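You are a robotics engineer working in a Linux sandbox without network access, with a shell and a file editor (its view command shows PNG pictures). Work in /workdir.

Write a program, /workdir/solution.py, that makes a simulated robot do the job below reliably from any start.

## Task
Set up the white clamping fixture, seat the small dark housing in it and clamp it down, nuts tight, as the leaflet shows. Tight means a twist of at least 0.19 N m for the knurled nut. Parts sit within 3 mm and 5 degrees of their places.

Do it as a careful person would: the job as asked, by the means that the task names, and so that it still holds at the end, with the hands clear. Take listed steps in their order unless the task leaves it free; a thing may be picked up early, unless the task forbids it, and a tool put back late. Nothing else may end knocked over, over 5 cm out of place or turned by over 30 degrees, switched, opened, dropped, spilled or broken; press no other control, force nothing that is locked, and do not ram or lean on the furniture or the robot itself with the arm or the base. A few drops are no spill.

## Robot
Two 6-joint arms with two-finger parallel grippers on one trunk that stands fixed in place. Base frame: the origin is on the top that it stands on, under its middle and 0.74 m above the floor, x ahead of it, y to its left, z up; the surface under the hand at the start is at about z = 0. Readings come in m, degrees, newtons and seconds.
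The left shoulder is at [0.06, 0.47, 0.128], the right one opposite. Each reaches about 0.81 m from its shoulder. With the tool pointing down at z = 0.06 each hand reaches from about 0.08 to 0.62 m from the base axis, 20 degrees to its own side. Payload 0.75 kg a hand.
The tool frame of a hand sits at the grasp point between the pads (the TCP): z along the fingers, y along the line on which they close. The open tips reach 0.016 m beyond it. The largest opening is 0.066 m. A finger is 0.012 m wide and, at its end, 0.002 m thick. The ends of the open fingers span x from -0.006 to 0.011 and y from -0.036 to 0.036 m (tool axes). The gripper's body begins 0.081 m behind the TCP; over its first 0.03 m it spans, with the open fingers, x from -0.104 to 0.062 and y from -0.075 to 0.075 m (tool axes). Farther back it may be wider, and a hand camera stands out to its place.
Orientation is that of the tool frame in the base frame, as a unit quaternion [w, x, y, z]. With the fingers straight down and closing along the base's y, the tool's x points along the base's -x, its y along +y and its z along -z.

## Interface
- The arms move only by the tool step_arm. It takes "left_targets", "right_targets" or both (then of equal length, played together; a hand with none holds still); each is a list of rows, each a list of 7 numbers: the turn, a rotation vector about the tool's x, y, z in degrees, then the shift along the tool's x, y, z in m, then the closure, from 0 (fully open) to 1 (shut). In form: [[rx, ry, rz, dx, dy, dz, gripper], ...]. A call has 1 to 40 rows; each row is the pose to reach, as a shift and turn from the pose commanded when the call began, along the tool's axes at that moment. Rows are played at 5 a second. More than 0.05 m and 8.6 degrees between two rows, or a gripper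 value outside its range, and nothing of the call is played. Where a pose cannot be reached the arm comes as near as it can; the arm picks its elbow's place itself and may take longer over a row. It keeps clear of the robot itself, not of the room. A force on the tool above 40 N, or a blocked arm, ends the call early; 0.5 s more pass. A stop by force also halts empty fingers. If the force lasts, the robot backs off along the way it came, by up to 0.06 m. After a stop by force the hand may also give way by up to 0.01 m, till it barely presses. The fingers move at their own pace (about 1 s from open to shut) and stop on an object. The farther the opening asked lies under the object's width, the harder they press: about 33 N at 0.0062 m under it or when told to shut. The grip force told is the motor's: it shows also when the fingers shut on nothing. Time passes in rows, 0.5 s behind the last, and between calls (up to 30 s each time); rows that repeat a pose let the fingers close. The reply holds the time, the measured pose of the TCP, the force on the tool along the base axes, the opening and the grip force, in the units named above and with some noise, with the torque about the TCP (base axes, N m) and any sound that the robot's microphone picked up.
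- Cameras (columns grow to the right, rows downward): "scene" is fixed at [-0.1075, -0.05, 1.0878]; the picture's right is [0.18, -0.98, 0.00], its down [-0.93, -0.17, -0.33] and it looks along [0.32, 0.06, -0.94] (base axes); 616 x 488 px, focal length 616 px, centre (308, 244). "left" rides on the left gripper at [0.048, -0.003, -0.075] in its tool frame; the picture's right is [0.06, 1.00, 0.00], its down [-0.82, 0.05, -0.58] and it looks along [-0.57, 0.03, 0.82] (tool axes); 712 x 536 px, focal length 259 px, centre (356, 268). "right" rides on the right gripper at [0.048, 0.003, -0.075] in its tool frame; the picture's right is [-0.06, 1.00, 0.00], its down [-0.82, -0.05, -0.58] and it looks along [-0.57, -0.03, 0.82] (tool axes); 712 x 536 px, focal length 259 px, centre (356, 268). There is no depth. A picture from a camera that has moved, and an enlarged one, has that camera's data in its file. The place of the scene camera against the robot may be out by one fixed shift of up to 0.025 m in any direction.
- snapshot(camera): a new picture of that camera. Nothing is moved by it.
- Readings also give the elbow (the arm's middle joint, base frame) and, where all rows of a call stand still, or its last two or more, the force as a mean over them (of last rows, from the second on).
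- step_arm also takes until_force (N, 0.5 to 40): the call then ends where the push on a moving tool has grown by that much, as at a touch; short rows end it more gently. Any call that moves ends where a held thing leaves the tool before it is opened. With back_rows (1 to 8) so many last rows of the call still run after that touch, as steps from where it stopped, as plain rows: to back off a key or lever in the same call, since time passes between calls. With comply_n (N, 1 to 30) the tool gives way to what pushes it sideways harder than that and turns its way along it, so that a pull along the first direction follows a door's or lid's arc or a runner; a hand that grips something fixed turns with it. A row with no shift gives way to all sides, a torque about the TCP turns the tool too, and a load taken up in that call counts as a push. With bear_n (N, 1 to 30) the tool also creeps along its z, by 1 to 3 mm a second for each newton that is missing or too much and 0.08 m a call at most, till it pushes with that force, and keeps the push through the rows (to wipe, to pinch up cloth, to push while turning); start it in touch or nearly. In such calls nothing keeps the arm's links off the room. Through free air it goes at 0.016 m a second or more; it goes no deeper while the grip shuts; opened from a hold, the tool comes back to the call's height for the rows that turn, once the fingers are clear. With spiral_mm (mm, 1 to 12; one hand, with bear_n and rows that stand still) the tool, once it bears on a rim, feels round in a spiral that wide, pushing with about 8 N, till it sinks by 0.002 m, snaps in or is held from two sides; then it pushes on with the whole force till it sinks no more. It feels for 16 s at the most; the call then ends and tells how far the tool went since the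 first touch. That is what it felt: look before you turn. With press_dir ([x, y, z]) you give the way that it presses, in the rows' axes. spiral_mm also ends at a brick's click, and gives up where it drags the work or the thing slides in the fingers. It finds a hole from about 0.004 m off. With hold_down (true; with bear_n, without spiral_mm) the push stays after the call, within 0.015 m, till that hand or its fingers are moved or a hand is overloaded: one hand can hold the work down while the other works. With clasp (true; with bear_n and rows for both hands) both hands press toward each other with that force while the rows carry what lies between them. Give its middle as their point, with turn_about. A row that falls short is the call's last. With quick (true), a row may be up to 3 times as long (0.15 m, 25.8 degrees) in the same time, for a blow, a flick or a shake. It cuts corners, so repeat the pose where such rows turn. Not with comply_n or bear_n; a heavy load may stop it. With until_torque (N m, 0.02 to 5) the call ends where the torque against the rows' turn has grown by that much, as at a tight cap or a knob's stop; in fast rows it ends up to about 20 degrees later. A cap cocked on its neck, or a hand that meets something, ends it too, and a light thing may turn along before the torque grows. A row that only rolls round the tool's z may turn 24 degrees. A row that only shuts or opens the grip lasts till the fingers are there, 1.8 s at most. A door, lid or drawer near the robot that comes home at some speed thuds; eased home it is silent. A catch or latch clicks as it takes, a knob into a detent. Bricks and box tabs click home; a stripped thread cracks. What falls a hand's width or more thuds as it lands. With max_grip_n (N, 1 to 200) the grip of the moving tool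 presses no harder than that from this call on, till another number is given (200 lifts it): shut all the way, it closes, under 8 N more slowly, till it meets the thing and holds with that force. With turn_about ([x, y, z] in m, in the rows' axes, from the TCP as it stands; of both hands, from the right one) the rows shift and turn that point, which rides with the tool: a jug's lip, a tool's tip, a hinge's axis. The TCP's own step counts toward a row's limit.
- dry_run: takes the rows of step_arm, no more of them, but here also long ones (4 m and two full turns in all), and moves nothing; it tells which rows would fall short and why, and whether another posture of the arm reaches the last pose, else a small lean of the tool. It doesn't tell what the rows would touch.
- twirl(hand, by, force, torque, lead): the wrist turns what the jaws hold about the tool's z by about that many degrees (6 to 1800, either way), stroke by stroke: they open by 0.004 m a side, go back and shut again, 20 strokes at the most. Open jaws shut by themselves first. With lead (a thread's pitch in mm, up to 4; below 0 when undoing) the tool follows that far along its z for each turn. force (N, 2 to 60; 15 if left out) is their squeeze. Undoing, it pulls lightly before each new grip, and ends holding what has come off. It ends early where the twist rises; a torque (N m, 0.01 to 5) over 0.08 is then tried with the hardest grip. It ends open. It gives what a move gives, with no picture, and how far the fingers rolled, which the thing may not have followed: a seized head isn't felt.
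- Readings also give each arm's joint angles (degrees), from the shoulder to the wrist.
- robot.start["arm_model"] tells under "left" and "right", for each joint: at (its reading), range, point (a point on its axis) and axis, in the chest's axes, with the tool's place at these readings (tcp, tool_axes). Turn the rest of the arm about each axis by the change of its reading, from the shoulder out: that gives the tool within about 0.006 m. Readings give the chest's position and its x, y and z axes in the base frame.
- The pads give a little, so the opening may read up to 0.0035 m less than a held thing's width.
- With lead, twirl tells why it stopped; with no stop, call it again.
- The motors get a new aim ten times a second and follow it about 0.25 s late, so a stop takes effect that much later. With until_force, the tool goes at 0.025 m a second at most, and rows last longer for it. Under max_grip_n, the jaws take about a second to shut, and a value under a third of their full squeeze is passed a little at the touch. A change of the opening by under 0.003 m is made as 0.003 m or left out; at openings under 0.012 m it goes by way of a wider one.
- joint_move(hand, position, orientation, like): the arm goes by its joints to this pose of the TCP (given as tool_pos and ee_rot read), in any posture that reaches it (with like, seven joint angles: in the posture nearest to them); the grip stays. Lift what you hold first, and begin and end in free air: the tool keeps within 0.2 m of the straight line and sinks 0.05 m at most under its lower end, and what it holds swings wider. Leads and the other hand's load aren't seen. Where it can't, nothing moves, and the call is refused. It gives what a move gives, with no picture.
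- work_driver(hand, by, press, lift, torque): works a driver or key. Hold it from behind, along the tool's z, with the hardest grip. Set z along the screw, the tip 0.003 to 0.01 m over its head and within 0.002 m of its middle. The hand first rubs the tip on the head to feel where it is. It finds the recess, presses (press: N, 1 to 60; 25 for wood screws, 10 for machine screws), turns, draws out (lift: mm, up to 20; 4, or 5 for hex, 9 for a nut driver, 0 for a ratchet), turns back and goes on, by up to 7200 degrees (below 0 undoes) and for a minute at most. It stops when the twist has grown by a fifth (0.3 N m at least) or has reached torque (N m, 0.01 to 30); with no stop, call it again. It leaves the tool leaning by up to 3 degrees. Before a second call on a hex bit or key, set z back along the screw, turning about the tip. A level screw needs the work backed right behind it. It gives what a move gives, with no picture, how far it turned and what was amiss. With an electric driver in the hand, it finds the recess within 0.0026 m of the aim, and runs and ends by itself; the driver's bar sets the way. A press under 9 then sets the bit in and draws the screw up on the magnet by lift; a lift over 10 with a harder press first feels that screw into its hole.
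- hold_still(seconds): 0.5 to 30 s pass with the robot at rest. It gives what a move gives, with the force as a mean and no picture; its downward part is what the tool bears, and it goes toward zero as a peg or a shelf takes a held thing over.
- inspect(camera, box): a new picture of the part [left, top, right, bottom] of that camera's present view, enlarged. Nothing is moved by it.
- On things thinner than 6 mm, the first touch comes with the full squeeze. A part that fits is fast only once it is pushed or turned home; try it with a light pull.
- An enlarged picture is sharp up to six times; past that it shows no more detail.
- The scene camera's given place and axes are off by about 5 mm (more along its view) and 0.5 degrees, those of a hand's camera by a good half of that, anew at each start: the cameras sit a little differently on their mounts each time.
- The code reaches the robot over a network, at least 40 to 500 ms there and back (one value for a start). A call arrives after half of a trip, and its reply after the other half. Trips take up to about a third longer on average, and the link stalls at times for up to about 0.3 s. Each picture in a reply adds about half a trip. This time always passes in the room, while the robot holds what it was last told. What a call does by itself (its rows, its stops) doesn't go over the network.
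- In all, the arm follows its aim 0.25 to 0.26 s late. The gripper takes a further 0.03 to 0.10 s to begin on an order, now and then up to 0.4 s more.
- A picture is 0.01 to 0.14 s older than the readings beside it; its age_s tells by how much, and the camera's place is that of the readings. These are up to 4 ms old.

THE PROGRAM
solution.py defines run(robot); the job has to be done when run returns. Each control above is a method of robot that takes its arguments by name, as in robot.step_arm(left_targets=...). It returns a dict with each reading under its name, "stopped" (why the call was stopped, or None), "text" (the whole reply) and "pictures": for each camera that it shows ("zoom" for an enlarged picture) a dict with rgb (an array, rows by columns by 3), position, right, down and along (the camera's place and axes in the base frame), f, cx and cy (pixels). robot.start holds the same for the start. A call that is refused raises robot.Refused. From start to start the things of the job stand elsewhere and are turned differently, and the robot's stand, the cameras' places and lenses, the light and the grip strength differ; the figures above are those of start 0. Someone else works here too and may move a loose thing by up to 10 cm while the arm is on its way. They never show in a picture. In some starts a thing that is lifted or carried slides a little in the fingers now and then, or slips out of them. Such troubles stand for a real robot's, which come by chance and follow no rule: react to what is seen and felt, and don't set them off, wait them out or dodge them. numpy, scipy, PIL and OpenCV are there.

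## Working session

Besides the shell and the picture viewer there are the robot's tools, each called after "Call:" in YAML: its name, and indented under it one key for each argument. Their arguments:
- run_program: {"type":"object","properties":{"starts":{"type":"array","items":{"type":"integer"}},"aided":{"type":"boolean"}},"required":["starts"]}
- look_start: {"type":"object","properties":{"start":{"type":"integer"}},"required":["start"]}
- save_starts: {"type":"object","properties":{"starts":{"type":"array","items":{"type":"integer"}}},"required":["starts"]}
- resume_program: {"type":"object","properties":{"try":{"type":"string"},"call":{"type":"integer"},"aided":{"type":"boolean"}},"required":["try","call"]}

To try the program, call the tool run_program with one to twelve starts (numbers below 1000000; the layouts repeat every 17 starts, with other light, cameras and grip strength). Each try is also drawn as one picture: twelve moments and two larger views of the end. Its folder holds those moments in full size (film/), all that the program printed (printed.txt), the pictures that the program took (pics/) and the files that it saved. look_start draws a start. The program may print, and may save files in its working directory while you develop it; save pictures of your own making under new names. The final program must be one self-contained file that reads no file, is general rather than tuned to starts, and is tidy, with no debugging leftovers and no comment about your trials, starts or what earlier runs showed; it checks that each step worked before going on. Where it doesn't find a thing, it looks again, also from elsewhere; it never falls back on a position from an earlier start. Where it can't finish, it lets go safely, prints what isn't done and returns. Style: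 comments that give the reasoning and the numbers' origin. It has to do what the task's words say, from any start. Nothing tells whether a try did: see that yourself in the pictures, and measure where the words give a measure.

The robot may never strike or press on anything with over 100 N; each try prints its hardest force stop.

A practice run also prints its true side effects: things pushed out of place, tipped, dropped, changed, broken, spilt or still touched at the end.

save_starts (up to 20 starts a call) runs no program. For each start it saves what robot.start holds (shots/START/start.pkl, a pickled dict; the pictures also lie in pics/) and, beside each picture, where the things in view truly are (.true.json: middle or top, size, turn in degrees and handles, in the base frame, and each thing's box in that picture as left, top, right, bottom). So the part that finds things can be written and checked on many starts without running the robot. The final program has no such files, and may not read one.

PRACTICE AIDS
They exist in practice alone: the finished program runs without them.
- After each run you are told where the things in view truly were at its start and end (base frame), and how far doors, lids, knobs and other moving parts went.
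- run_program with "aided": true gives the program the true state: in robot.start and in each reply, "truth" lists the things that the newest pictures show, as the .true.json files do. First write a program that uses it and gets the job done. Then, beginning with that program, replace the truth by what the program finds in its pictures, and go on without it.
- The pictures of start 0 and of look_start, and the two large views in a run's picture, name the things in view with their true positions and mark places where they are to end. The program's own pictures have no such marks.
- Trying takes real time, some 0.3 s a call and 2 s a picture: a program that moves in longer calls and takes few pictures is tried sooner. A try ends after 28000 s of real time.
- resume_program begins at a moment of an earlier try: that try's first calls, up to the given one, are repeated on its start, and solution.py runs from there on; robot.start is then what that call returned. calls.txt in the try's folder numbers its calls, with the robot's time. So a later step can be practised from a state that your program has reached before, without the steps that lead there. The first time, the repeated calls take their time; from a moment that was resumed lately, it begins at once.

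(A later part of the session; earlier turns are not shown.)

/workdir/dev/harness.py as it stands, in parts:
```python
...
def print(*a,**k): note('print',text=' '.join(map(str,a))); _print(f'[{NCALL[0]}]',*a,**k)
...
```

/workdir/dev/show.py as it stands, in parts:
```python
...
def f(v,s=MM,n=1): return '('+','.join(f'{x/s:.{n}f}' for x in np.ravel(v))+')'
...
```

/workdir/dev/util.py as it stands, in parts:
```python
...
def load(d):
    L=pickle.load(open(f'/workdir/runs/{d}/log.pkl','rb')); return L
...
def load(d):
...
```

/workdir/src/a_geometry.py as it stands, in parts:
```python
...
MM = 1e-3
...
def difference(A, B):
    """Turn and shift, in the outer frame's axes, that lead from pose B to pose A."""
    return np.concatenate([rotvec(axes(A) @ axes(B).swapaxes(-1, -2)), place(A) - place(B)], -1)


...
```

```bash
cd /workdir; cat src/i_job.py; cat dev/lib.py dev/show.py dev/trace.py dev/p1.py dev/ed.py dev/pics.py
```

```text
# ---------------------------------------------------------------- the job

class Job:
    def __init__(self, robot):
        self.link = Link(robot)
        self.bench = Bench(self.link)
        self.parked = set()
        self.open_seats = list(SEATS)

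    # -- moving

    def checked(self, arm, stopped):
        """Raises Trouble if a move was cut short or the part in the hand is gone."""
        if arm.part is not None and (arm.gap < 0.3 * min(arm.part.kind.width, 0.012) or 'left the' in (stopped or '')):
            part, arm.part = arm.part, None
            self.bench.loose.remove(part)
            self.lost_near = place(arm.tool()) * (1, 1, 0)
            raise Trouble(f'the {part.kind.name} slipped out of the hand ({stopped})')
        if stopped:
            raise Trouble(f'the {arm.side} arm stopped: {stopped}')

    def line(self, arm, T, step=0.02, **options):
        self.checked(arm, arm.line(T, step, **options))

    def travel(self, arm, T, gap=None):
        """Takes the tool to a pose by a free way. Only one arm is out at a time; the other waits beside its foot."""
        for other in self.bench.arms:
            if other is not arm and self.parked:
                self.park(other)
        self.parked.discard(arm)
        arm.renew_aim()
        self.checked(arm, arm.follow(Relief(self.bench.things()).route(arm, arm.within(arm.solve(T))), gap=gap))

    def park(self, arm):
        if arm not in self.parked:
            arm.renew_aim()
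            T = pose(pointing_down(arm.outward * 10 * DEG), (0.28, arm.outward * 0.52, 0.28))
            self.checked(arm, arm.follow(Relief(self.bench.things()).route(arm, arm.solve(T))))
            self.parked.add(arm)

    # -- getting to know the bench

    def get_ready(self):
        bench = self.bench
        for arm in bench.arms:
            self.park(arm)
            bench.measure_fingers(arm)
        view = bench.overview()
        fit = find_fixture(view)
        if fit.support < 0.55:
            raise Trouble('the fixture is not to be seen')
        bench.fixture = pose(rot(Z, heading(fit.T)), place(fit.T) * (1, 1, 0))
        view.T = bench.scene_pose = bench.fixture @ inverse(fit.T) @ view.T
        leaflet = find_leaflet(view, bench.fixture)
        if leaflet.support > 0.6:
            bench.leaflet = inverse(bench.fixture) @ leaflet.T
        for arm in bench.arms:
            self.calibrate(arm)
        self.search(KINDS)

    def calibrate(self, arm):
        """Looks at the fixture from six quite different postures, and learns from that where the hand truly is."""
        bench, good = self.bench, 0
        # Turn of the waist from the fixture, how far short of it and how high the wrist is, and the camera's yaw.
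        for side, short, height, yaw in ((0, 0.04, 0.5, 0), (-16, 0.03, 0.43, 10), (0, 0.2, 0.4, -50),
                                         (16, 0.02, 0.44, -90), (-6, 0.03, 0.43, -160), (4, 0.02, 0.46, 45)):
            middle = apply(bench.fixture, 0.05 * Z)
            way = (middle - arm.shoulder) * (1, 1, 0)
            radius = min(length(way), np.sqrt(0.6 ** 2 - (height - arm.shoulder[2]) ** 2)) - short
            wrist = (arm.shoulder + radius * rot(Z, side * arm.outward * DEG) @ unit(way)) * (1, 1, 0) + height * Z
            R = pointing(middle - wrist, heading(bench.fixture) + yaw * arm.outward * DEG)
            T = pose(R, wrist + arm.HAND * R[:, 2])
            if Relief(bench.things()).room(arm, arm.within(arm.solve(T))[None], arm.gap)[0] < 0.015:
                continue
            self.travel(arm, T)
            view = bench.look(arm)
            fit = bench.fit_fixture(view, [3 * DEG] * 3 + [0.02] * 3, (24, 16, 12, 8, 5, 3, 2))
            if fit.support < 0.65 or not good:
                fit = max(fit, find_fixture(view, bench.fixture), key=lambda fit: fit.support)
            if fit.support > 0.6 and fit.points > 150:
                bench.sight(arm, view, fit)
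                bench.calibrate()
                good += 1
        if good < 3:
            raise Trouble(f'the {arm.side} hand does not see the fixture')

    def search(self, kinds, near=None):
        """Looks for the missing parts of these kinds: with the scene camera, then with the hands from place to place."""
        bench = self.bench
        for arm in bench.arms:
            self.park(arm)
        for point in box((0.12, 0.42), (-0.42, -0.14, 0.14, 0.42), [0]):
            bench.take_stock(bench.overview(point, 0.42), kinds)
        # First where the robot's head, the studs and the housing hide most from the scene camera.
        places = np.vstack([box([0.1], (0.12, -0.12), [0]), apply(bench.fixture, box([0.11], (0.1, -0.2), [0])),
                            box((0.2, 0.42), (0.35, -0.35, 0.1, -0.1, 0.5, -0.5), [0]), box([0.03], (0.28, -0.28), [0])])
        if near is not None:
            places = np.vstack([near, places[length(places - near).argsort()]])
        for point in places:
            if not bench.lacking(kinds):
                break
            arm, T = viewpoint(bench, point, 0.19)
            if arm is not None:
                self.travel(arm, T, arm.OPENING)
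                bench.take_stock(bench.look(arm), bench.lacking(kinds))

    # -- handling a part

    def look_at_load(self, arm, anew=False):
        """Measures how the part lies in the hand; it may have turned as the fingers shut, or slid since."""
        part, tool = arm.part, arm.tool()
        kind, T = part.kind, tool @ part.held
        view = self.bench.look(arm, apply(T, kind.height * Z), min(1.15 * kind.size + 0.02, 0.17))
        # Between the pads it can turn about the fingers' line and slide along them, and little else.
        grip = apply(tool, TIP - 0.003 * Z)
        freedom = np.block([[axes(tool), np.zeros((3, 3))], [np.cross(axes(tool).T, place(T) - grip).T, axes(tool)]])
        freedom = freedom * np.r_[np.array([4, 6, 3]) * DEG, np.array([3, 0.5, 1.5]) * MM]
        spread = freedom @ freedom.T
        fit = fit_part(view, kind, [T], spread)
        if fit.support < 0.75:
            changes = [(0, turn, 0, shift, 0, 0) for turn, shift in ((1.2, 0), (-1.2, 0), (3, 0), (-3, 0), (0, 1.3), (0, -1.3))]
            guesses = [nudged(T, freedom @ change) for change in np.array(changes)]
            if anew and kind is not HOUSING:
                roll = np.arctan2(part.held[1, 2], -part.held[2, 2])
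                guesses += [turned(T, rot(tool[:3, 0], flat - roll), apply(T, kind.height / 2 * Z))
                            for flat in ([0] if abs(roll) < 14 * DEG else [0, roll / 2, np.sign(roll) * np.pi / 2])]
            fit = max(fit, fit_part(view, kind, guesses, spread), key=lambda fit: fit.support)
        note('load', kind=kind.name, before=part.held, after=inverse(tool) @ fit.T, support=fit.support, gap=arm.gap)  # DEV
        if fit.support > 0.35:
            part.held = inverse(tool) @ fit.T
        part.T = tool @ part.held
        return fit.support > 0.35

    def pick(self, arm, part, onward):
        """onward: what each of the part's grips will cost later on."""
        bench, kind = self.bench, part.kind
        for attempt in range(3):
            tools, cost = picks(arm, Relief(bench.things(without=part)), part)
            T, cost = cheapest(tools, cost + onward[:, None])
            if not np.isfinite(cost):
                raise Trouble(f'the {arm.side} hand can not get at the {kind.name}')
            behind = T @ pose(p=-LOOK_BACK * Z)
            move = difference(behind, arm.tool())
            if attempt and length(move[3:]) < 0.015 and length(move[:3]) < 12 * DEG:
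                break
            self.travel(arm, behind, arm.OPENING if kind is HOUSING else kind.gap)
            view = bench.look(arm, apply(part.T, kind.height * Z), kind.size + 0.04)
            found = [seen for seen in find_parts(view, kind, bench.ground(), closely=True) if apart(seen.T, part.T) < 0.025]
            if not found and kind is HOUSING:
                found = [seen for seen in [fit_part(view, kind, [part.T], [0.02, 0.02, 0.1, 0.005, 0.005, 0.004])] if seen.support > 0.6]
            if not found:
                bench.loose.remove(part)
                self.lost_near = place(part.T) * (1, 1, 0)
                raise Trouble(f'the {kind.name} is not where it was seen')
            note('pick', kind=kind.name, before=part.T, after=found[0].T, tool=T)  # DEV
            part.T = found[0].T
        # Stop just over the part, correct, then go down. For a thin part the tips come down on what it lies on.
        over = kind.height - kind.tips + 3 * MM
        self.line(arm, raised(T, over), gap=kind.gap)
        arm.trim(raised(T, over), TIP, 0.7 * MM if kind.round else 1.2 * MM)
        touch = 1.5 * MM if kind.tips < 2 * MM else 0
        self.line(arm, raised(arm.tool(), apply(T, TIP)[2] - apply(arm.tool(), TIP)[2] - touch), 0.008, free=False)
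        arm.grip(kind.width - 4 * MM if kind is PAD else 0)
        note('grip', kind=kind.name, want=T, got=arm.tool(), gap=arm.gap, force=arm.read('grasp_force'))  # DEV
        if not 0.3 * min(kind.width, 0.012) < arm.gap < kind.width + 5 * MM or arm.read('grasp_force') < 3:
            part.failures += 1
            raise Trouble(f'the fingers shut to {arm.gap / MM:.0f} mm on the {kind.name}')
        held = inverse(arm.tool()) @ part.T
        middle = apply(held, kind.height / 2 * Z) if kind is not HOUSING else apply(held, apply(inverse(part.T) @ T, TIP))
        arm.part, part.held = part, shifted(held, -middle[1] * Y)
        self.line(arm, raised(arm.tool(), 0.015), 0.008, free=False)
        self.line(arm, raised(arm.tool(), 0.03 if kind is HOUSING else 0.015))
        self.look_at_load(arm, anew=True)

    def let_go(self, arm, rise):
        """Opens the fingers a little and draws them up."""
        part, arm.part = arm.part, None
        part.T, part.held = arm.tool() @ part.held, None
        arm.grip(min(arm.gap + 9 * MM, arm.OPENING))
        self.line(arm, raised(arm.tool(), rise), free=False)
        return part

    def put_down(self, arm, taker):
        T = resting_place(self.bench, arm, taker)
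        self.travel(arm, raised(T, 0.025))
        held = arm.part.held
        self.look_at_load(arm)
        T = T @ held @ inverse(arm.part.held)
        T = raised(T, -min(apply(T @ arm.part.held, arm.part.kind.shape.corners)[:, 2].min(), apply(T, TIP_CORNERS)[:, 2].min()))
        self.line(arm, raised(T, -0.5 * MM), 0.008, free=False)
        part = self.let_go(arm, 0.03)
        part.T = pose(rot(Z, heading(part.T)), place(part.T) * (1, 1, 0))

    def aim_at(self, arm, seat, fixture):
        """The tool pose, nearest to the present one, that has the held part in its seat."""
        part, goal = arm.part, fixture @ seat.T
        turn = wrap(heading(arm.tool() @ part.held) - heading(goal), 2 * np.pi / len(seat.kind.turns))
        yaw = heading(arm.tool() @ part.held) - heading(goal) - (0 if seat.kind.round else turn)
        return goal @ pose(rot(Z, yaw)) @ inverse(part.held)

    def insert(self, arm, seat, T):
        bench, part, kind = self.bench, arm.part, seat.kind
        self.travel(arm, raised(T, seat.hover))
        for attempt in range(5):
            self.look_at_load(arm)
            view = bench.look(arm)
            view.ignore(kind.shape, part.T)
            fit = bench.fit_fixture(view)
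            fixture = fit.T if fit.support > 0.5 else bench.fixture
            T = self.aim_at(arm, seat, fixture)
            note('aim', kind=kind.name, fixture=bench.fixture, local=fit.T, support=fit.support, points=fit.points, T=T)  # DEV
            if length(difference(raised(T, seat.hover), arm.tool())[3:5]) > 4 * MM:
                self.line(arm, raised(T, seat.hover))
            self.line(arm, raised(T, seat.entry + 4 * MM), 0.008)
            if kind is HOUSING:
                self.look_at_load(arm)
                T = self.aim_at(arm, seat, fixture)
            arm.trim(T, place(part.held), 0.45 * MM)

            def height():
                return (arm.tool() @ part.held)[2, 3] - (fixture @ seat.T)[2, 3]

            inside = max(seat.entry - 9 * MM, seat.release)
            self.line(arm, raised(arm.tool(), inside - height()), 0.004, free=False)
            note('enter', kind=kind.name, short=height() - inside, off=difference(arm.tool() @ part.held, T @ part.held), force=arm.read('contact_force'))  # DEV
            if height() < inside + 3.5 * MM:
                break
            self.line(arm, raised(arm.tool(), seat.hover - height()), free=False)
        else:
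            raise Trouble(f'the {kind.name} does not go in')
        if inside > seat.release:
            self.line(arm, raised(T, seat.release), 0.012, free=False)
        note('seated', kind=kind.name, short=height() - seat.release, off=difference(arm.tool() @ part.held, T @ part.held), force=arm.read('contact_force'))  # DEV
        if kind is NUT:
            checkpoint(self, 'nut')  # DEV
            self.screw(arm, seat)
        self.let_go(arm, min(seat.hover, seat.entry + 0.02) - seat.release + 0.01)
        self.confirm(arm, part, seat)

    def screw(self, arm, seat):
        for _ in range(3):
            reply = self.link.call('twirl', hand=arm.side, by=1800, force=20, torque=0.3, lead=1.25)
            print(reply['stopped'], {k: v for k, v in reply.items() if not k.startswith(('left_', 'right_', 'chest', 'text', 'pictures', 'truth'))})  # DEV
            arm.lose_aim()
            arm.closure = 1 - arm.gap / arm.OPENING
            if reply['stopped']:
                break

    def confirm(self, arm, part, seat):
        """Checks in a picture that the part is in its seat."""
        bench, kind = self.bench, seat.kind
        arm.grip(arm.OPENING)
        part.T = bench.fixture @ seat.T
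        view = bench.look(arm)
        view.ignore(kind.shape, part.T)
        fit = bench.fit_fixture(view)
        if fit.support > 0.6 and fit.points > 100:
            bench.sight(arm, view, fit)
            bench.calibrate()
        goal = bench.fixture @ seat.T
        view = bench.look(arm, apply(goal, kind.height * Z), min(1.15 * kind.size + 0.02, 0.17))
        fit = fit_part(view, kind, [goal], [0.05, 0.05, 0.03, 0.002, 0.002, 0.004])
        error = difference(fit.T, goal)
        note('confirm', kind=kind.name, support=fit.support, error=error, points=fit.points)  # DEV
        bench.loose.remove(part)
        if fit.support < 0.3 or length(error[3:]) > 4 * MM:
            print('unconfirmed', kind.name, round(fit.support, 2), (error / MM).round(1))  # DEV
        part.T = goal
        bench.placed.append(part)

    def fill(self, seat):
        """Brings one part to its seat, by way of the mat if no single grip does for both ends."""
        bench, kind = self.bench, seat.kind
        for attempt in range(6):
            try:
                if not bench.spare(kind):
                    self.search([kind], self.lost_near)
                arm, part, onward, seater, relay = choose(bench, seat)
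                self.pick(arm, part, onward)
                T, cost = cheapest(*placings(arm, Relief(bench.things()), seat, bench.fixture, part.held[None]))
                note('plan', kind=kind.name, side=arm.side, cost=cost, relay=relay, slant=slant(T))  # DEV
                if cost <= relay + 0.5:
                    return self.insert(arm, seat, T)
                self.put_down(arm, seater)
            except Trouble as trouble:
                print(f'Trying again: {trouble}.')
                self.recover()
        raise Trouble(f'the {kind.name} could not be brought to its place')

    def recover(self):
        """Frees the hands after a step has gone wrong."""
        for arm in self.bench.arms:
            if arm not in self.parked:
                if arm.part is None:
                    arm.grip(min(arm.gap + 0.02, arm.OPENING))
                arm.line(raised(arm.tool(), 0.03), free=False)
                if arm.part is not None:
                    self.put_down(arm, arm)

    def work(self):
        if self.bench.fixture is None:
            self.lost_near = None
            self.get_ready()
            note('stock', parts=[(p.kind.name, p.T, p.score) for p in self.bench.loose], fixture=self.bench.fixture)  # DEV
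        while self.open_seats:
            checkpoint(self, 'seat')  # DEV
            self.fill(self.open_seats[0])
            self.open_seats.pop(0)
        for arm in self.bench.arms:
            self.park(arm)


def run(robot):
    job = Job(robot)
    try:
        job.work()
    except Trouble as trouble:
        print(f'Not done: {trouble}.')
import sys; sys.path.insert(0,'/workdir/dev')
from util import *
import types, glob, json, time
def note(*a,**k): pass
def checkpoint(*a,**k): pass
for f in sorted(glob.glob('/workdir/src/*.py')): exec(compile(open(f).read(),f,'exec'))
np.set_printoptions(suppress=True,linewidth=170,precision=3)
def shot(s):
    st=pickle.load(open(f'/workdir/shots/{s}/start.pkl','rb')); T={}
    for c in ('scene','left','right'):
        for t in json.load(open(f'/workdir/shots/{s}/pics/000_{c}.true.json'))['things']: T[(t['name'],tuple(t['centre']))]=t
    return st,list(T.values())
def draw(v,shape,T,im=None,col=(0,255,0),sp=4):
    im=v.rgb.copy() if im is None else im
    for u in shape.edge_points(v,T,sp)[1]: cv2.circle(im,tuple(np.round(u*16).astype(int)),10,col,-1,cv2.LINE_AA,4)
    return im
def views_of(d):
    """(meta, picture) for every picture that has a view note"""
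    L=load(d); out=[]; last=None
    for n,k,r in L:
        if r['pictures'] and n!='start': last=list(r['pictures'].values())[0]; last['truth']=r.get('truth'); last['n']=r.get('n')
        if n=='note:view': out.append((k,last))
    st=L[0][2]
    for p in st['pictures'].values(): img(p)
    return L,st,out
def mkview(B,k,p):
    img(p); v=View(p,k['T'],B.mats[k['side']])
    if k['side']!='scene': v.ignore(finger_shape(k['gap']),k['tool'],1.2*MM/.1*v.f)
    return v
TRUTH={'locating cup':CUP,'nose pad':PAD,'small axle housing':HOUSING,'brass packing piece':PACKING,'vee saddle':SADDLE,'clamp bar':BAR,'thick washer':WASHER,'knurled nut':NUT}
def true_pose(t):
    k=TRUTH[t['name']]; yaw=t['yaw']+(90 if k in (PACKING,SADDLE,BAR) else 0)
    return pose(rot(Z,yaw*DEG),np.array(t['centre'])-[0,0,k.height/2])
def anchored(run,s):
    """views of a stage-1 run with cameras anchored at the true fixture"""
    import os
    c=f'/workdir/tmp/anch_{run}_{s}.pkl'
    L,st,V=views_of(f'{run}_start{s}'); B=Bench(Link(types.SimpleNamespace(start=st))); tr=shot(s%17)[1]
    F=pose(p=np.array([t for t in tr if t['name']=='nose pad'][0]['centre'])*[1,1,0]+[-.08,-.257,0]); B.fixture=F
    vs=[mkview(B,*x) for x in V[2:]]
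    if os.path.exists(c): Ts=pickle.load(open(c,'rb'))
    else:
        T=F@inverse(find_fixture(vs[0],F).T)@vs[0].T
        for v in vs[:10]: v.T=T
        f=fit_shape(FIXTURE,vs[1:10],F,[.02]*6,(8,5,3,2)); T=F@inverse(f.T)@T
        Ts=[T]*10+[F@inverse(find_fixture(v,F).T)@v.T for v in vs[10:]]; pickle.dump(Ts,open(c,'wb'))
    for v,T in zip(vs,Ts): v.T=T
    return B,vs,tr
def view_at(d,ns):
    L,st,V=views_of(d); B=Bench(Link(types.SimpleNamespace(start=st)))
    out={p['n']:(mkview(B,k,p),k,p.get('truth')) for k,p in V if p['n'] in ns}
    return [out[n] for n in ns]
def notes(d,tag):
    n=0; out=[]
    for name,k,r in load(d):
        n=r.get('n',n)
        if name=='note:'+tag: out.append((n,k))
    return out
from lib import *
# show.py run [first last] : a compact account of a run's notes
def f(v,s=MM,n=1): return '('+','.join(f'{x/s:.{n}f}' for x in np.ravel(v))+')'
def dd(d): return f(d[:3],DEG)+f(d[3:])
def main(d,a=0,b=10**9,only=None):
    L=load(d); n=0; truth=[]; t=0
    for name,k,r in L:
        if 'n' in r: n=r['n']
        if r.get('truth'): truth=r['truth']
        t=r.get('time',t)
        if not a<=n<=b: continue
        s=None; tag=name[5:]
        if only and tag not in only and name not in only: continue
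        if tag=='pick': s=f"{k['kind']} moved {dd(difference(k['after'],k['before']))} at {f(place(k['after']),n=0)} slant {slant(k['tool'])/DEG:.0f}"
        elif tag=='grip': s=f"{k['kind']} off {dd(difference(k['got'],k['want']))} gap {k['gap']/MM:.1f} F {k['force']}"
        elif tag=='load': s=f"{k['kind']} change {dd(difference(k['after'],k['before']))} sup {k['support']:.2f} gap {k['gap']/MM:.1f}"
        elif tag=='aim': s=f"{k['kind']} local {dd(difference(k['local'],k['fixture']))} sup {k['support']:.2f} n {k['points']}"
        elif tag in('enter','seated'): s=f"{k['kind']} short {k['short']/MM:.1f} off {dd(k['off'])} F {k['force']}"
        elif tag=='confirm': s=f"{k['kind']} sup {k['support']:.2f} err {dd(k['error'])} n {k['points']}"
        elif tag=='trim': s=f(k['error'][0],DEG,2)+f(k['error'][1:],MM,2)
        elif tag=='plan': s=f"{k['kind']} {k['side']} cost {k['cost']:.1f} relay {k['relay']:.1f} slant {k['slant']/DEG:.0f}"
        elif tag=='print': s=k['text'][:200]
        elif tag=='checkpoint': s=f"{k['tag']} left {k['left']} t {t}"
        elif tag=='lag' and only: s=f"{k['side']} missed {f(k['missed'],DEG,2)}"
        elif tag=='found' and only: s=f"{k['kind']} {f(place(k['T']),n=0)} tilt {tilt(k['T'])/DEG:.0f} sup {k['support']:.2f} match {k['match']:.2f}"
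        elif name.startswith('note:') and tag not in('lag','found','view','cal','stock','fingers'): s=' '.join(f'{a}={np.round(v,3) if not isinstance(v,(str,type(None))) else v}' for a,v in k.items())
        elif r.get('stopped'): tag=name; s=r['stopped']
        if s: print(n,tag,s)
if __name__=='__main__':
    A=sys.argv[1:]; main(A[0],int(A[1]) if len(A)>1 else 0,int(A[2]) if len(A)>2 else 10**9,A[3:] or None)
from lib import *
from show import f,dd
import zlib,io,os
def job_at(d,n,st):
    ns=sorted(int(p.split('_')[-1][:-3]) for p in glob.glob(f'/workdir/runs/{d}/state_*.pz')); m=max([x for x in ns if x<=n] or ns[:1])
    link=Link(types.SimpleNamespace(start=st))
    class U(pickle.Unpickler):
        def persistent_load(self,i):
            return {'kind':lambda:[k for k in KINDS if k.name==i[1]][0],'seat':lambda:SEATS[i[1]],'link':lambda:link,'class':lambda:globals()[i[1]]}[i[0]]()
    return U(io.BytesIO(zlib.decompress(open(f'/workdir/runs/{d}/state_{m}.pz','rb').read()))).load()
if __name__=='__main__':
  d,a,b=sys.argv[1],int(sys.argv[2]),int(sys.argv[3]); L=load(d); J=job_at(d,a,L[0][2]); n=0
  for name,k,r in L:
    n=r.get('n',n)
    if a<=n<=b and 'left_tool_pos' in r:
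        J.link.state=r; side=k.get('hand') or ('left' if 'left_targets' in k else 'right'); arm=J.bench.arms[side=='right']; T=arm.tool()
        print(n,name,len(k.get(side+'_targets',[])),side[0],'t',r['time'],'tip',f(apply(T,TIP)),'yaw',f(heading(T),DEG),'q',f(arm.joints(),DEG,2),'gap',f(arm.gap),'F',r[side+'_contact_force'],r['stopped'] or '')
from lib import *
# offline planner test on the truth
def bench_of(s):
    st,tr=shot(s); B=Bench(Link(types.SimpleNamespace(start=st)))
    B.fixture=pose(p=np.array([t for t in tr if t['name']=='nose pad'][0]['centre'])*[1,1,0]+[-.08,-.257,0])
    B.loose=[Part(TRUTH[t['name']],true_pose(t)) for t in tr if t['name'] in TRUTH]
    v=View(st['pictures']['scene'],B.scene_pose,B.mats['scene']); f=find_leaflet(v,B.fixture)
    if f.support>.5: B.leaflet=inverse(B.fixture)@f.T
    return B
if __name__=='__main__':
  for s in map(int,sys.argv[1:]):
    B=bench_of(s); out=[]; t0=time.time()
    for seat in SEATS:
        k=seat.kind
        if not B.spare(k):
            held=inverse(grips(k)); r=Relief(B.things())
            out.append(f'{k.name.split()[-1]}:none({min(placings(a,r,seat,B.fixture,held)[1].min() for a in B.arms):.1f})'); B.placed.append(Part(k,B.fixture@seat.T)); continue
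        try:
            arm,part,onward,seater,relay=choose(B,seat)
            tools,cost=picks(arm,Relief(B.things(without=part)),part); T,c=cheapest(tools,cost+onward[:,None])
            held=inverse(T)@part.T
            P,c2=cheapest(*placings(arm,Relief(B.things(without=part)),seat,B.fixture,held[None]))
            tag='' if c2<=relay+.5 else 'RELAY'
            out.append(f'{k.name.split()[-1]}:{arm.side[0]}{c:.1f}/{c2:.1f} s{slant(T)/DEG:.0f}/{slant(P)/DEG:.0f}{tag}')
        except Trouble as e:
            out.append(f'{k.name}:FAIL'); part=B.spare(k)[0]
        B.loose.remove(part); part.T=B.fixture@seat.T; B.placed.append(part)
    print(s,B.fixture[:2,3],round(time.time()-t0),' '.join(out),flush=True)
def sub(p,*pairs):
    p='/workdir/src/'+p if '/' not in p else p
    s=open(p).read()
    for a,b in zip(pairs[::2],pairs[1::2]):
        assert s.count(a)==1,(p,a,s.count(a)); s=s.replace(a,b)
    open(p,'w').write(s)
def between(p,a,b,new):
    p='/workdir/src/'+p if '/' not in p else p
    s=open(p).read(); assert s.count(a)==1,(a,s.count(a)); i=s.index(a); j=len(s) if b is None else s.index(b,i); open(p,'w').write(s[:i]+new+s[j:])
from lib import *
# pics.py run cols scale n n n ... : the pictures of these calls
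d=sys.argv[1]; ns=list(map(int,sys.argv[4:])); L=load(d); P={r['n']:list(r['pictures'].values())[0] for n,k,r in L if r.get('n') in ns and r['pictures']}
ns=[n for n in ns if n in P]; tile([img(P[n]) for n in ns],int(sys.argv[2]),'/workdir/tmp/a.png',float(sys.argv[3]),ns)
```

```bash
cd /workdir; ls runs; ls runs/015_start10 | head -30; ls runs/015_start10/film; cat dev/util.py; ls pics | head; du -sh runs; df -h /workdir | tail -1
```

```text
002_start1
003_start7
004_start7
005_start11
005_start13
005_start7
006_start13
006_start2
007_start13
008_start13
009_start0
009_start12
009_start2
010_start0
010_start10
010_start11
010_start12
010_start13
010_start2
010_start5
010_start8
011_start10
011_start13
012_start10
012_start13
013_start10
014_start10
015_start10
calls.txt
film
film.png
log.pk
pics
printed.txt
solution.py
state_383.pz
state_397.pz
state_417.pz
state_432.pz
state_450.pz
00_682s.png
01_721s.png
02_721s.png
03_762s.png
04_802s.png
05_802s.png
06_844s.png
07_844s.png
08_889s.png
09_901s.png
10_901s.png
11_901s.png
import pickle, cv2, numpy as np, glob
def load(d):
    L=pickle.load(open(f'/workdir/runs/{d}/log.pkl','rb')); return L
def img(p):
    if 'rgb' not in p: p['rgb']=cv2.imdecode(p['png'],1)[:,:,::-1].copy()
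    return p['rgb']
def pics(L):
    out=[]; st=None
    for i,(n,k,r) in enumerate(L):
        if 'left_tool_pos' in r: st=r
        for c,p in r['pictures'].items():
            p['cam']=k.get('camera',c); p['i']=i; p['st']=st; p['zoom']=c=='zoom'; out.append(p)
    return out
def tile(ims,cols,out,scale=1,labels=None):
    h=max(i.shape[0] for i in ims); w=max(i.shape[1] for i in ims); T=[]
    for j,i in enumerate(ims):
        if i.ndim==2: i=np.dstack([i]*3)
        t=np.zeros((h,w,3),np.uint8); t[:i.shape[0],:i.shape[1]]=i[:,:,::-1]
        if scale!=1: t=cv2.resize(t,None,fx=scale,fy=scale,interpolation=cv2.INTER_AREA if scale<1 else cv2.INTER_CUBIC)
        if labels: cv2.putText(t,str(labels[j]),(4,14),0,0.45,(0,255,255),1)
        T.append(t)
    while len(T)%cols: T.append(T[0]*0)
    cv2.imwrite(out,np.vstack([np.hstack(T[i:i+cols]) for i in range(0,len(T),cols)]))
def load(d):
    import os
    if os.path.exists(f'/workdir/runs/{d}/log.pkl'): return pickle.load(open(f'/workdir/runs/{d}/log.pkl','rb'))
    L=[]
    with open(f'/workdir/runs/{d}/log.pk','rb') as f:
        while True:
            try: L.append(pickle.load(f))
            except (EOFError,pickle.UnpicklingError): return L
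1.2G	runs
/dev/vda        252G  2.7G   79G   4% /
```

View /workdir/start0/pics/000_scene.png

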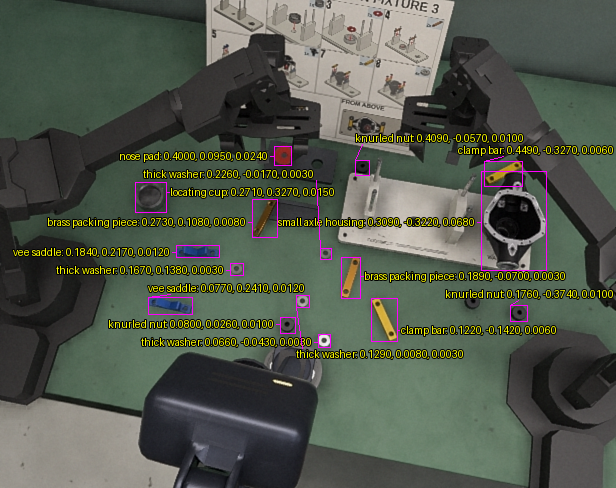

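```bash
cd /workdir; cut -c1-260 runs/015_start10/printed.txt | head -60
```

```text
[397] entered [ 397.2 -192.7  172.1] spin -87.6 lag 0.0 gap 23.2 F [-0.4, 0.5, 0.2] M 0.0 [(178, -67.0)] 
[398] left 1952 [ 396.2 -187.4  171.1] spin 159.2 lag 0.8 gap 23.2 F [4.8, 5.7, -4.2] M 0.07 [(177, 46.0)] 
[400] left 1632 [ 394.9 -190.4  171. ] spin 159.3 lag 0.7 gap 24.8 F [-0.9, 1.5, -0.1] M 0.05 [(176, 103.0)] 
[402] left 1312 [ 395.2 -189.3  170.6] spin 159.2 lag 0.8 gap 23.2 F [1.5, 2.7, 1.3] M 0.02 [(175, 135.0)] 
[404] left 992 [ 395.2 -189.7  169.9] spin 159.4 lag 0.6 gap 23.1 F [1.2, 2.4, -1.1] M 0.05 [(174, 177.0)] 
[406] left 672 [ 394.6 -190.9  169.2] spin 159.4 lag 0.6 gap 23.1 F [0.3, 2.3, -2.1] M 0.08 [(173, -138.0)] 
[408] left 352 [ 395.3 -189.9  169. ] spin 159.5 lag 0.5 gap 23.1 F [1.5, 2.8, -0.3] M 0.1 [(171, -94.0)] 
[410] left 32 [ 395.1 -190.   168.9] spin 159.3 lag 0.7 gap 23.1 F [-0.6, 1.1, 0.9] M 0.05 [(170, -48.0)] 
[412] left 0 [ 395.7 -190.3  169. ] spin -128.3 lag 0.7 gap 23.2 F [0.4, 0.7, 0.1] M 0.04 [(170, -78.0)] 
[432] entered [ 337.5 -189.8  176.7] spin -131.5 lag -0.2 gap 24.8 F [0.2, -0.7, 0.0] M -0.04 [(181, 49.0)] 
[433] left 2708 [ 337.1 -189.3  174.1] spin 159.4 lag 0.6 gap 24.8 F [0.7, -1.0, 0.5] M 0.02 [(178, 118.0)] 
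[435] left 2388 [ 336.6 -188.9  173.2] spin 159.5 lag 0.5 gap 25.3 F [0.3, 1.4, 0.0] M 0.03 [(176, 157.0)] 
[437] left 2068 [ 336.7 -189.8  173.4] spin 159.5 lag 0.5 gap 23.6 F [0.7, 0.3, 2.9] M 0.06 [(175, -179.0)] 
[439] left 1748 [ 337.  -188.7  172.6] spin 159.3 lag 0.7 gap 23.4 F [0.6, 0.7, 0.3] M 0.03 [(174, -134.0)] 
[441] left 1428 [ 336.7 -189.8  172.8] spin 159.3 lag 0.7 gap 23.4 F [-0.8, -0.4, 2.8] M 0.04 [(173, -89.0)] 
[443] left 1108 [ 336.7 -189.6  172.6] spin 159.3 lag 0.7 gap 23.2 F [1.2, -0.3, 2.5] M 0.07 [(172, -44.0)] 
[445] left 788 [ 336.4 -190.2  172.2] spin 159.2 lag 0.8 gap 23.2 F [-1.6, -0.6, 0.7] M 0.05 [(171, 1.0)] 
[447] left 468 [ 336.8 -189.6  172.1] spin 159.1 lag 0.9 gap 23.2 F [-1.1, -1.2, -1.0] M 0.06 [(170, 46.0)] 
[449] left 257 [ 337.1 -189.1  171.9] spin 50.9 lag 0.0 gap 23.2 F [0.7, 1.0, 0.7] M -0.31 [(169, -161.0)] stopped in row 10 (right hand): the torque grew by the amount asked; the commanded pose is now the measured one
[450] regrip [ 337.2 -190.   172. ] spin -61.2 lag 1.2 gap 25.0 F [-1.4, -1.0, -0.9] M -0.07 [(169, -161.0)] 
[451] step [ 337.1 -189.5  172.1] spin -58.3 lag 2.3 gap 25.0 F [-0.5, -1.8, -0.3] M 0.21 [(169, -161.0)] 
[452] step [ 337.  -189.6  172.1] spin -54.1 lag 2.1 gap 24.9 F [-1.3, -1.0, -0.3] M 0.17 [(169, -162.0)] 
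[453] step [ 337.  -189.8  172. ] spin -49.4 lag 1.4 gap 24.4 F [-1.4, -3.2, 0.5] M 0.01 [(169, -162.0)] 
[454] step [ 336.8 -190.7  171.9] spin -45.5 lag 1.5 gap 23.7 F [-2.0, -3.0, -0.4] M 0.0 [(169, -162.0)] 
[455] step [ 336.7 -190.9  172. ] spin -41.8 lag 1.8 gap 23.2 F [-0.5, -2.9, 1.1] M 0.12 [(169, -162.0)] 
[456] step [ 336.8 -190.4  171.9] spin -38.0 lag 2.0 gap 23.2 F [-0.7, -1.7, -0.1] M 0.16 [(169, -162.0)] 
[457] step [ 337.  -189.8  172. ] spin -34.2 lag 2.2 gap 23.2 F [-0.4, -1.6, 0.5] M 0.21 [(169, -163.0)] 
[458] step [ 336.9 -189.7  172. ] spin -30.2 lag 2.2 gap 23.2 F [0.1, -0.9, 1.0] M 0.26 [(169, -167.0)] 
[459] step [ 336.8 -189.7  172. ] spin -26.3 lag 2.3 gap 23.4 F [0.7, -1.1, 2.5] M 0.32 [(169, -170.0)] 
[460] step [ 336.9 -189.6  171.9] spin -22.5 lag 2.5 gap 23.4 F [-0.9, 0.1, 2.2] M 0.37 [(169, -173.0)] 
[461] step [ 336.8 -189.7  172. ] spin -18.4 lag 2.4 gap 23.6 F [-1.3, -1.7, -0.4] M 0.36 [(169, -177.0)] 
[462] step [ 336.8 -189.7  172. ] spin -14.5 lag 2.5 gap 23.6 F [0.3, -1.1, 1.3] M 0.42 [(169, -179.0)] 
[463] step [ 336.5 -190.1  172. ] spin -10.4 lag 2.4 gap 23.8 F [1.3, -0.5, 2.9] M 0.44 [(169, 180.0)] 
[464] step [ 336.  -190.9  171.9] spin -6.4 lag 2.4 gap 24.1 F [-0.9, -1.6, 1.5] M 0.41 [(169, 179.0)] 
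[464]  0.0241
right_grasp_force: 33.2
right_joint angles: [43.7, 7.8, 0.0, 87.8, 5.6, 83.7, -6.4]
right_elbow: [0.132, -0.4012, 0.417]
right joints allow a turn about the tool's z of: [180.0, -170.0]
chest position: [-0.0001, -0.0001, 0.1281]
chest axes: [[1.0, 0.0, 0.0], [0.0, 1.0, 0.0], [0.0, 0.0, 1.0]]
```

```bash
cd /workdir/dev; python show.py 012_start13 0 10000 | cut -c1-170 | tail -60
```

```text
201 enter vee saddle short 0.4 off (-0.3,0.2,-0.0)(-0.8,0.4,69.4) F [3.2, -3.3, 0.2]
202 seated vee saddle short 2.6 off (0.0,0.0,-0.0)(0.5,-0.1,4.6) F [-0.5, -0.9, 0.4]
207 confirm vee saddle sup 0.69 err (-0.4,0.5,-0.1)(-0.0,0.2,0.8) n 343
207 checkpoint seat left 12 t 329.0
209 pick vee saddle moved (-0.1,-0.1,0.0)(0.8,0.2,0.7) at (212,431,1) slant 3
210 trim (0.06)(2.08,-0.58)
211 trim (0.06)(1.16,-0.48)
212 trim (0.00)(1.07,-0.32)
214 step_arm stopped in row 1 (left hand): the force on the tool passed its limit at 40 N (the readings are from after the stop); the commanded pose is now the measured o
214 grip vee saddle off (-0.0,0.2,-0.3)(-1.8,-0.4,0.0) gap 23.0 F 0.2
214 print Trying again: the fingers shut to 23 mm on the vee saddle.
219 pick vee saddle moved (0.1,0.0,-1.1)(0.0,0.4,-0.2) at (212,432,0) slant 3
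220 trim (-0.31)(1.44,-0.23)
221 trim (0.06)(2.16,-0.27)
222 trim (0.06)(0.32,0.19)
224 step_arm stopped in row 1 (left hand): the force on the tool passed its limit at 40 N (the readings are from after the stop); the commanded pose is now the measured o
224 grip vee saddle off (-0.0,0.3,-0.3)(-1.2,-0.4,0.3) gap 13.5 F 33.1
227 load vee saddle change (1.1,1.3,0.6)(-0.8,-0.3,-0.6) sup 0.65 gap 13.5
227 plan vee saddle left cost inf relay 3.1 slant 2
230 load vee saddle change (-0.5,0.4,0.2)(0.4,0.1,1.8) sup 0.74 gap 13.5
236 pick vee saddle moved (0.2,0.7,-179.6)(-0.6,1.2,0.3) at (242,-68,0) slant 6
237 trim (-0.11)(-2.36,1.94)
238 trim (0.03)(0.01,-0.08)
240 grip vee saddle off (0.1,0.8,0.2)(-0.3,-2.5,0.2) gap 13.5 F 33.4
243 load vee saddle change (0.1,1.2,-0.1)(0.2,-0.1,-0.1) sup 0.77 gap 13.5
243 plan vee saddle right cost 0.5 relay 3.1 slant 6
245 load vee saddle change (-0.6,1.9,-0.0)(0.3,0.2,-0.2) sup 0.70 gap 13.5
246 aim vee saddle local (-0.0,0.0,-0.0)(-0.1,0.1,-0.1) sup 0.87 n 402
248 trim (0.00)(-1.78,-0.72)
249 trim (0.07)(0.54,1.69)
250 trim (0.04)(0.95,0.92)
252 enter vee saddle short 5.6 off (0.8,-0.4,-0.1)(-0.2,-0.4,74.6) F [1.9, 5.9, 1.5]
254 load vee saddle change (0.1,0.0,0.1)(0.0,-0.0,-0.0) sup 0.68 gap 13.5
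255 aim vee saddle local (-0.1,0.0,0.0)(-0.4,-0.1,-0.0) sup 0.89 n 375
256 trim (-0.09)(-0.07,-0.15)
257 enter vee saddle short 0.6 off (0.1,0.0,-0.0)(-0.5,0.3,69.6) F [4.3, 5.5, 2.3]
258 seated vee saddle short 2.5 off (0.2,-0.1,0.1)(-0.8,-0.0,4.5) F [0.7, 0.5, 0.8]
263 confirm vee saddle sup 0.67 err (-0.0,0.7,-0.0)(-0.5,0.2,0.6) n 401
263 checkpoint seat left 11 t 416.8
265 pick housing moved (-0.0,-0.0,0.1)(-0.4,-0.8,-1.5) at (369,-205,0) slant 0
266 trim (0.11)(0.77,1.67)
267 trim (0.13)(-0.20,0.18)
269 grip housing off (0.4,-0.4,-0.1)(0.1,-0.6,-0.8) gap 7.4 F 33.4
272 load housing change (-10.9,-1.5,-0.2)(-3.1,22.0,8.8) sup 0.91 gap 6.1
272 plan housing right cost inf relay 2.7 slant 11
272 print Trying again: no place to put the housing down.
275 load housing change (-1.2,-0.0,0.0)(-0.1,3.1,-1.7) sup 0.88 gap 6.1
280 pick housing moved (-0.2,0.2,-0.2)(-0.5,1.1,0.1) at (220,-278,0) slant 0
281 trim (-0.03)(-0.26,0.11)
283 grip housing off (0.1,-0.1,-0.1)(-0.1,-0.3,-0.2) gap 7.4 F 33.0
286 load housing change (-10.8,-0.1,-0.1)(0.0,22.0,8.6) sup 0.90 gap 6.1
286 plan housing right cost inf relay 2.7 slant 11
286 print Trying again: no place to put the housing down.
289 load housing change (-1.2,-0.2,0.1)(-0.4,3.2,-2.0) sup 0.88 gap 6.1
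294 print Trying again: the housing is not where it was seen.
344 print Trying again: no way to bring a housing to its place.
394 print Trying again: no way to bring a housing to its place.
444 print Trying again: no way to bring a housing to its place.
446 print Not done: the housing could not be brought to its place.
446 end cpu=69.622
```

```bash
cd /workdir/dev; cat > t14.py <<'E'
from lib import *
from show import f
for d in sys.argv[1:]:
    L=load(d); n=0; seq=[]; 
    for name,k,r in L:
        n=r.get('n',n)
        if name=='note:trim': seq.append(f(k['error'][1:],MM,1))
        elif name in('note:enter','note:grip'):
            off=k['off'][3:5] if name=='note:enter' else difference(k['got'],k['want'])[3:]
            print(d[-7:],n,name[5:],k['kind'][:8],' '.join(seq),'->',f(off),'short %.1f'%(k['short']/MM) if 'short' in k else ''); seq=[]
E
python t14.py 011_start10 012_start10 011_start13 012_start13 | cut -c1-140
```

```text
start10 49 grip locating (0.6,0.5) (-0.1,0.7) (0.3,0.7) -> (-0.8,-1.6,-0.6) 
start10 65 grip locating (0.2,0.8) (0.7,0.3) (0.1,0.9) -> (0.3,-1.3,-0.5) 
start10 76 enter locating (1.4,1.0) (0.5,1.6) (0.7,1.8) -> (0.2,-0.1) short 1.7
start10 90 grip nose pad (-2.3,2.1) (-0.3,0.8) (-0.1,0.9) -> (0.6,-0.3,-2.3) 
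start10 105 grip nose pad (0.7,0.9) (1.2,1.3) (0.3,0.3) -> (-0.8,-1.4,-0.2) 
start10 116 enter nose pad (-0.8,-0.2) (1.6,-0.5) (0.6,-1.1) -> (-0.6,0.7) short 1.2
start10 48 grip locating (0.8,-0.0) (-0.1,1.0) (0.2,-0.3) -> (-0.9,-0.9,-0.3) 
start10 63 grip locating (0.4,0.6) (0.1,1.6) (0.3,0.4) -> (-1.0,-2.3,-1.5) 
start10 74 enter locating (0.0,-0.7) (1.1,0.9) (0.9,1.0) -> (0.4,-0.2) short 0.8
start10 85 grip nose pad (-1.7,0.6) (0.5,-0.2) -> (-0.8,-1.2,-6.3) 
start10 100 grip nose pad (1.8,0.5) (1.2,2.1) (0.6,-0.2) -> (0.2,-2.9,0.0) 
start10 111 enter nose pad (-0.7,0.5) (0.7,1.0) (1.1,-1.0) -> (0.4,0.4) short -0.4
start10 121 grip packing  (-0.8,0.2) -> (0.9,-1.7,-0.7) 
start10 130 enter packing  (-0.3,0.5) (0.3,0.0) -> (-0.4,-0.2) short 1.2
start10 141 grip packing  (-0.3,0.4) -> (1.2,-2.5,-0.6) 
start10 150 enter packing  (0.2,0.6) (0.2,0.1) -> (-0.0,0.1) short 0.4
start10 162 grip vee sadd (0.3,1.6) (0.7,-0.0) -> (5.2,-1.2,-0.1) 
start10 170 enter vee sadd (-0.3,-0.2) -> (0.5,-0.0) short -0.8
start10 184 grip vee sadd (1.5,0.2) (0.4,0.9) -> (2.8,-0.1,0.2) 
start10 195 enter vee sadd (0.3,1.6) (1.0,-0.9) (-0.4,-0.7) -> (0.2,0.4) short 7.6
start10 200 enter vee sadd (0.0,-0.2) -> (-0.6,-0.1) short 0.5
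start10 211 grip housing (-0.6,-0.3) -> (-0.4,0.3,-0.7) 
start10 223 enter housing (1.9,2.9) (1.8,2.5) (0.7,-0.8) -> (-0.1,0.2) short 1.1
start10 234 grip clamp ba (-0.8,-0.9) -> (-0.3,1.5,-0.8) 
start10 245 enter clamp ba (-0.8,0.1) (0.9,-0.8) (1.1,-0.2) -> (0.3,0.4) short 1.4
start10 256 grip clamp ba (-0.1,-0.6) -> (-1.7,0.3,-1.7) 
start10 267 enter clamp ba (1.1,-0.9) (-1.5,0.2) (-0.6,-0.1) -> (0.2,-0.1) short 0.3
start10 284 grip thick wa (-1.1,-0.8) (0.2,2.2) (-0.4,0.4) -> (-0.8,-0.3,-1.0) 
start10 295 enter thick wa (-0.3,1.6) (0.1,0.7) (0.1,0.8) -> (-0.1,-0.2) short 1.0
start10 308 grip thick wa (-1.4,3.3) (1.0,1.2) (-0.5,-0.5) -> (3.0,-0.4,-1.4) 
start10 319 enter thick wa (-0.2,0.7) (0.5,0.7) (0.4,0.7) -> (-0.5,-0.0) short 0.5
start10 333 grip thick wa (0.6,-2.9) (0.5,0.7) (0.8,3.6) -> (-0.7,-0.6,-0.6) 
start10 344 enter thick wa (0.9,0.0) (-1.2,0.4) (0.9,0.3) -> (0.3,0.1) short -0.4
start10 367 grip thick wa (1.5,1.2) (0.8,0.3) (0.9,0.5) -> (-0.5,0.5,-0.7) 
start10 377 enter thick wa (0.8,-1.8) (-0.2,0.6) (0.4,-0.1) -> (-0.9,0.4) short 1.2
start10 391 grip knurled  (1.3,0.9) (0.9,0.5) (1.0,0.6) -> (-1.1,-1.8,-0.7) 
start10 400 enter knurled  (0.8,-0.2) (-0.4,-0.0) -> (1.0,-0.6) short -0.3
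start13 48 grip locating (-1.0,-2.3) (0.6,-0.4) (0.2,-0.3) -> (-1.5,1.5,-1.9) 
start13 59 enter locating (0.7,1.7) (0.6,-1.5) (0.5,-0.3) -> (-0.4,-0.3) short 0.8
start13 84 grip nose pad (1.0,0.1) (0.5,0.2) -> (-1.2,-0.9,-1.0) 
start13 95 enter nose pad (-2.0,-2.4) (-0.7,0.3) (-0.5,-0.2) -> (0.8,-0.7) short 1.7
start13 105 grip packing  (0.2,-1.0) -> (-0.8,0.5,1.2) 
start13 114 enter packing  (-0.3,1.0) (0.0,-0.2) -> (0.1,-0.2) short 3.0
start13 126 grip packing  (-2.9,0.7) (0.6,0.1) -> (-1.2,-4.6,-0.6) 
start13 61 grip locating (0.0,-2.1) (0.9,0.2) (0.0,0.4) -> (-1.8,-0.0,-2.2) 
start13 80 grip locating (1.7,-2.6) (-0.1,0.5) -> (-0.3,1.1,-1.3) 
start13 90 enter locating (-0.7,0.3) (1.5,-1.4) (0.0,0.2) -> (-0.1,-0.1) short 0.6
start13 101 grip nose pad (1.1,-0.4) (-0.0,-0.5) -> (-0.1,2.1,-1.7) 
start13 113 enter nose pad (-2.8,-1.2) (1.9,-1.5) (0.3,-0.4) -> (0.1,0.9) short 0.7
start13 125 grip packing  (1.7,-1.8) (1.2,-0.2) (-0.2,-0.2) -> (-0.8,-1.9,-0.1) 
start13 136 enter packing  (-2.1,0.5) (1.8,-0.6) (0.7,0.0) -> (-0.4,0.3) short 1.7
start13 147 grip packing  (0.2,0.5) -> (-0.7,-4.7,-2.6) 
start13 162 grip packing  (-1.8,1.0) (0.9,-0.2) -> (2.9,-2.8,0.3) 
start13 172 enter packing  (-0.1,-1.2) (0.9,1.1) (0.1,-0.2) -> (0.2,0.4) short 0.9
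start13 184 grip vee sadd (1.0,-0.2) -> (-0.6,-0.0,0.1) 
start13 195 enter vee sadd (-0.3,-0.3) (-0.4,-0.4) (-0.5,-0.6) -> (0.5,-0.4) short 3.8
start13 201 enter vee sadd (-1.3,0.3) (0.4,-0.2) -> (-0.8,0.4) short 0.4
start13 214 grip vee sadd (2.1,-0.6) (1.2,-0.5) (1.1,-0.3) -> (-1.8,-0.4,0.0) 
start13 224 grip vee sadd (1.4,-0.2) (2.2,-0.3) (0.3,0.2) -> (-1.2,-0.4,0.3) 
start13 240 grip vee sadd (-2.4,1.9) (0.0,-0.1) -> (-0.3,-2.5,0.2) 
start13 252 enter vee sadd (-1.8,-0.7) (0.5,1.7) (1.0,0.9) -> (-0.2,-0.4) short 5.6
start13 257 enter vee sadd (-0.1,-0.1) -> (-0.5,0.3) short 0.6
start13 269 grip housing (0.8,1.7) (-0.2,0.2) -> (0.1,-0.6,-0.8) 
start13 283 grip housing (-0.3,0.1) -> (-0.1,-0.3,-0.2) 
```

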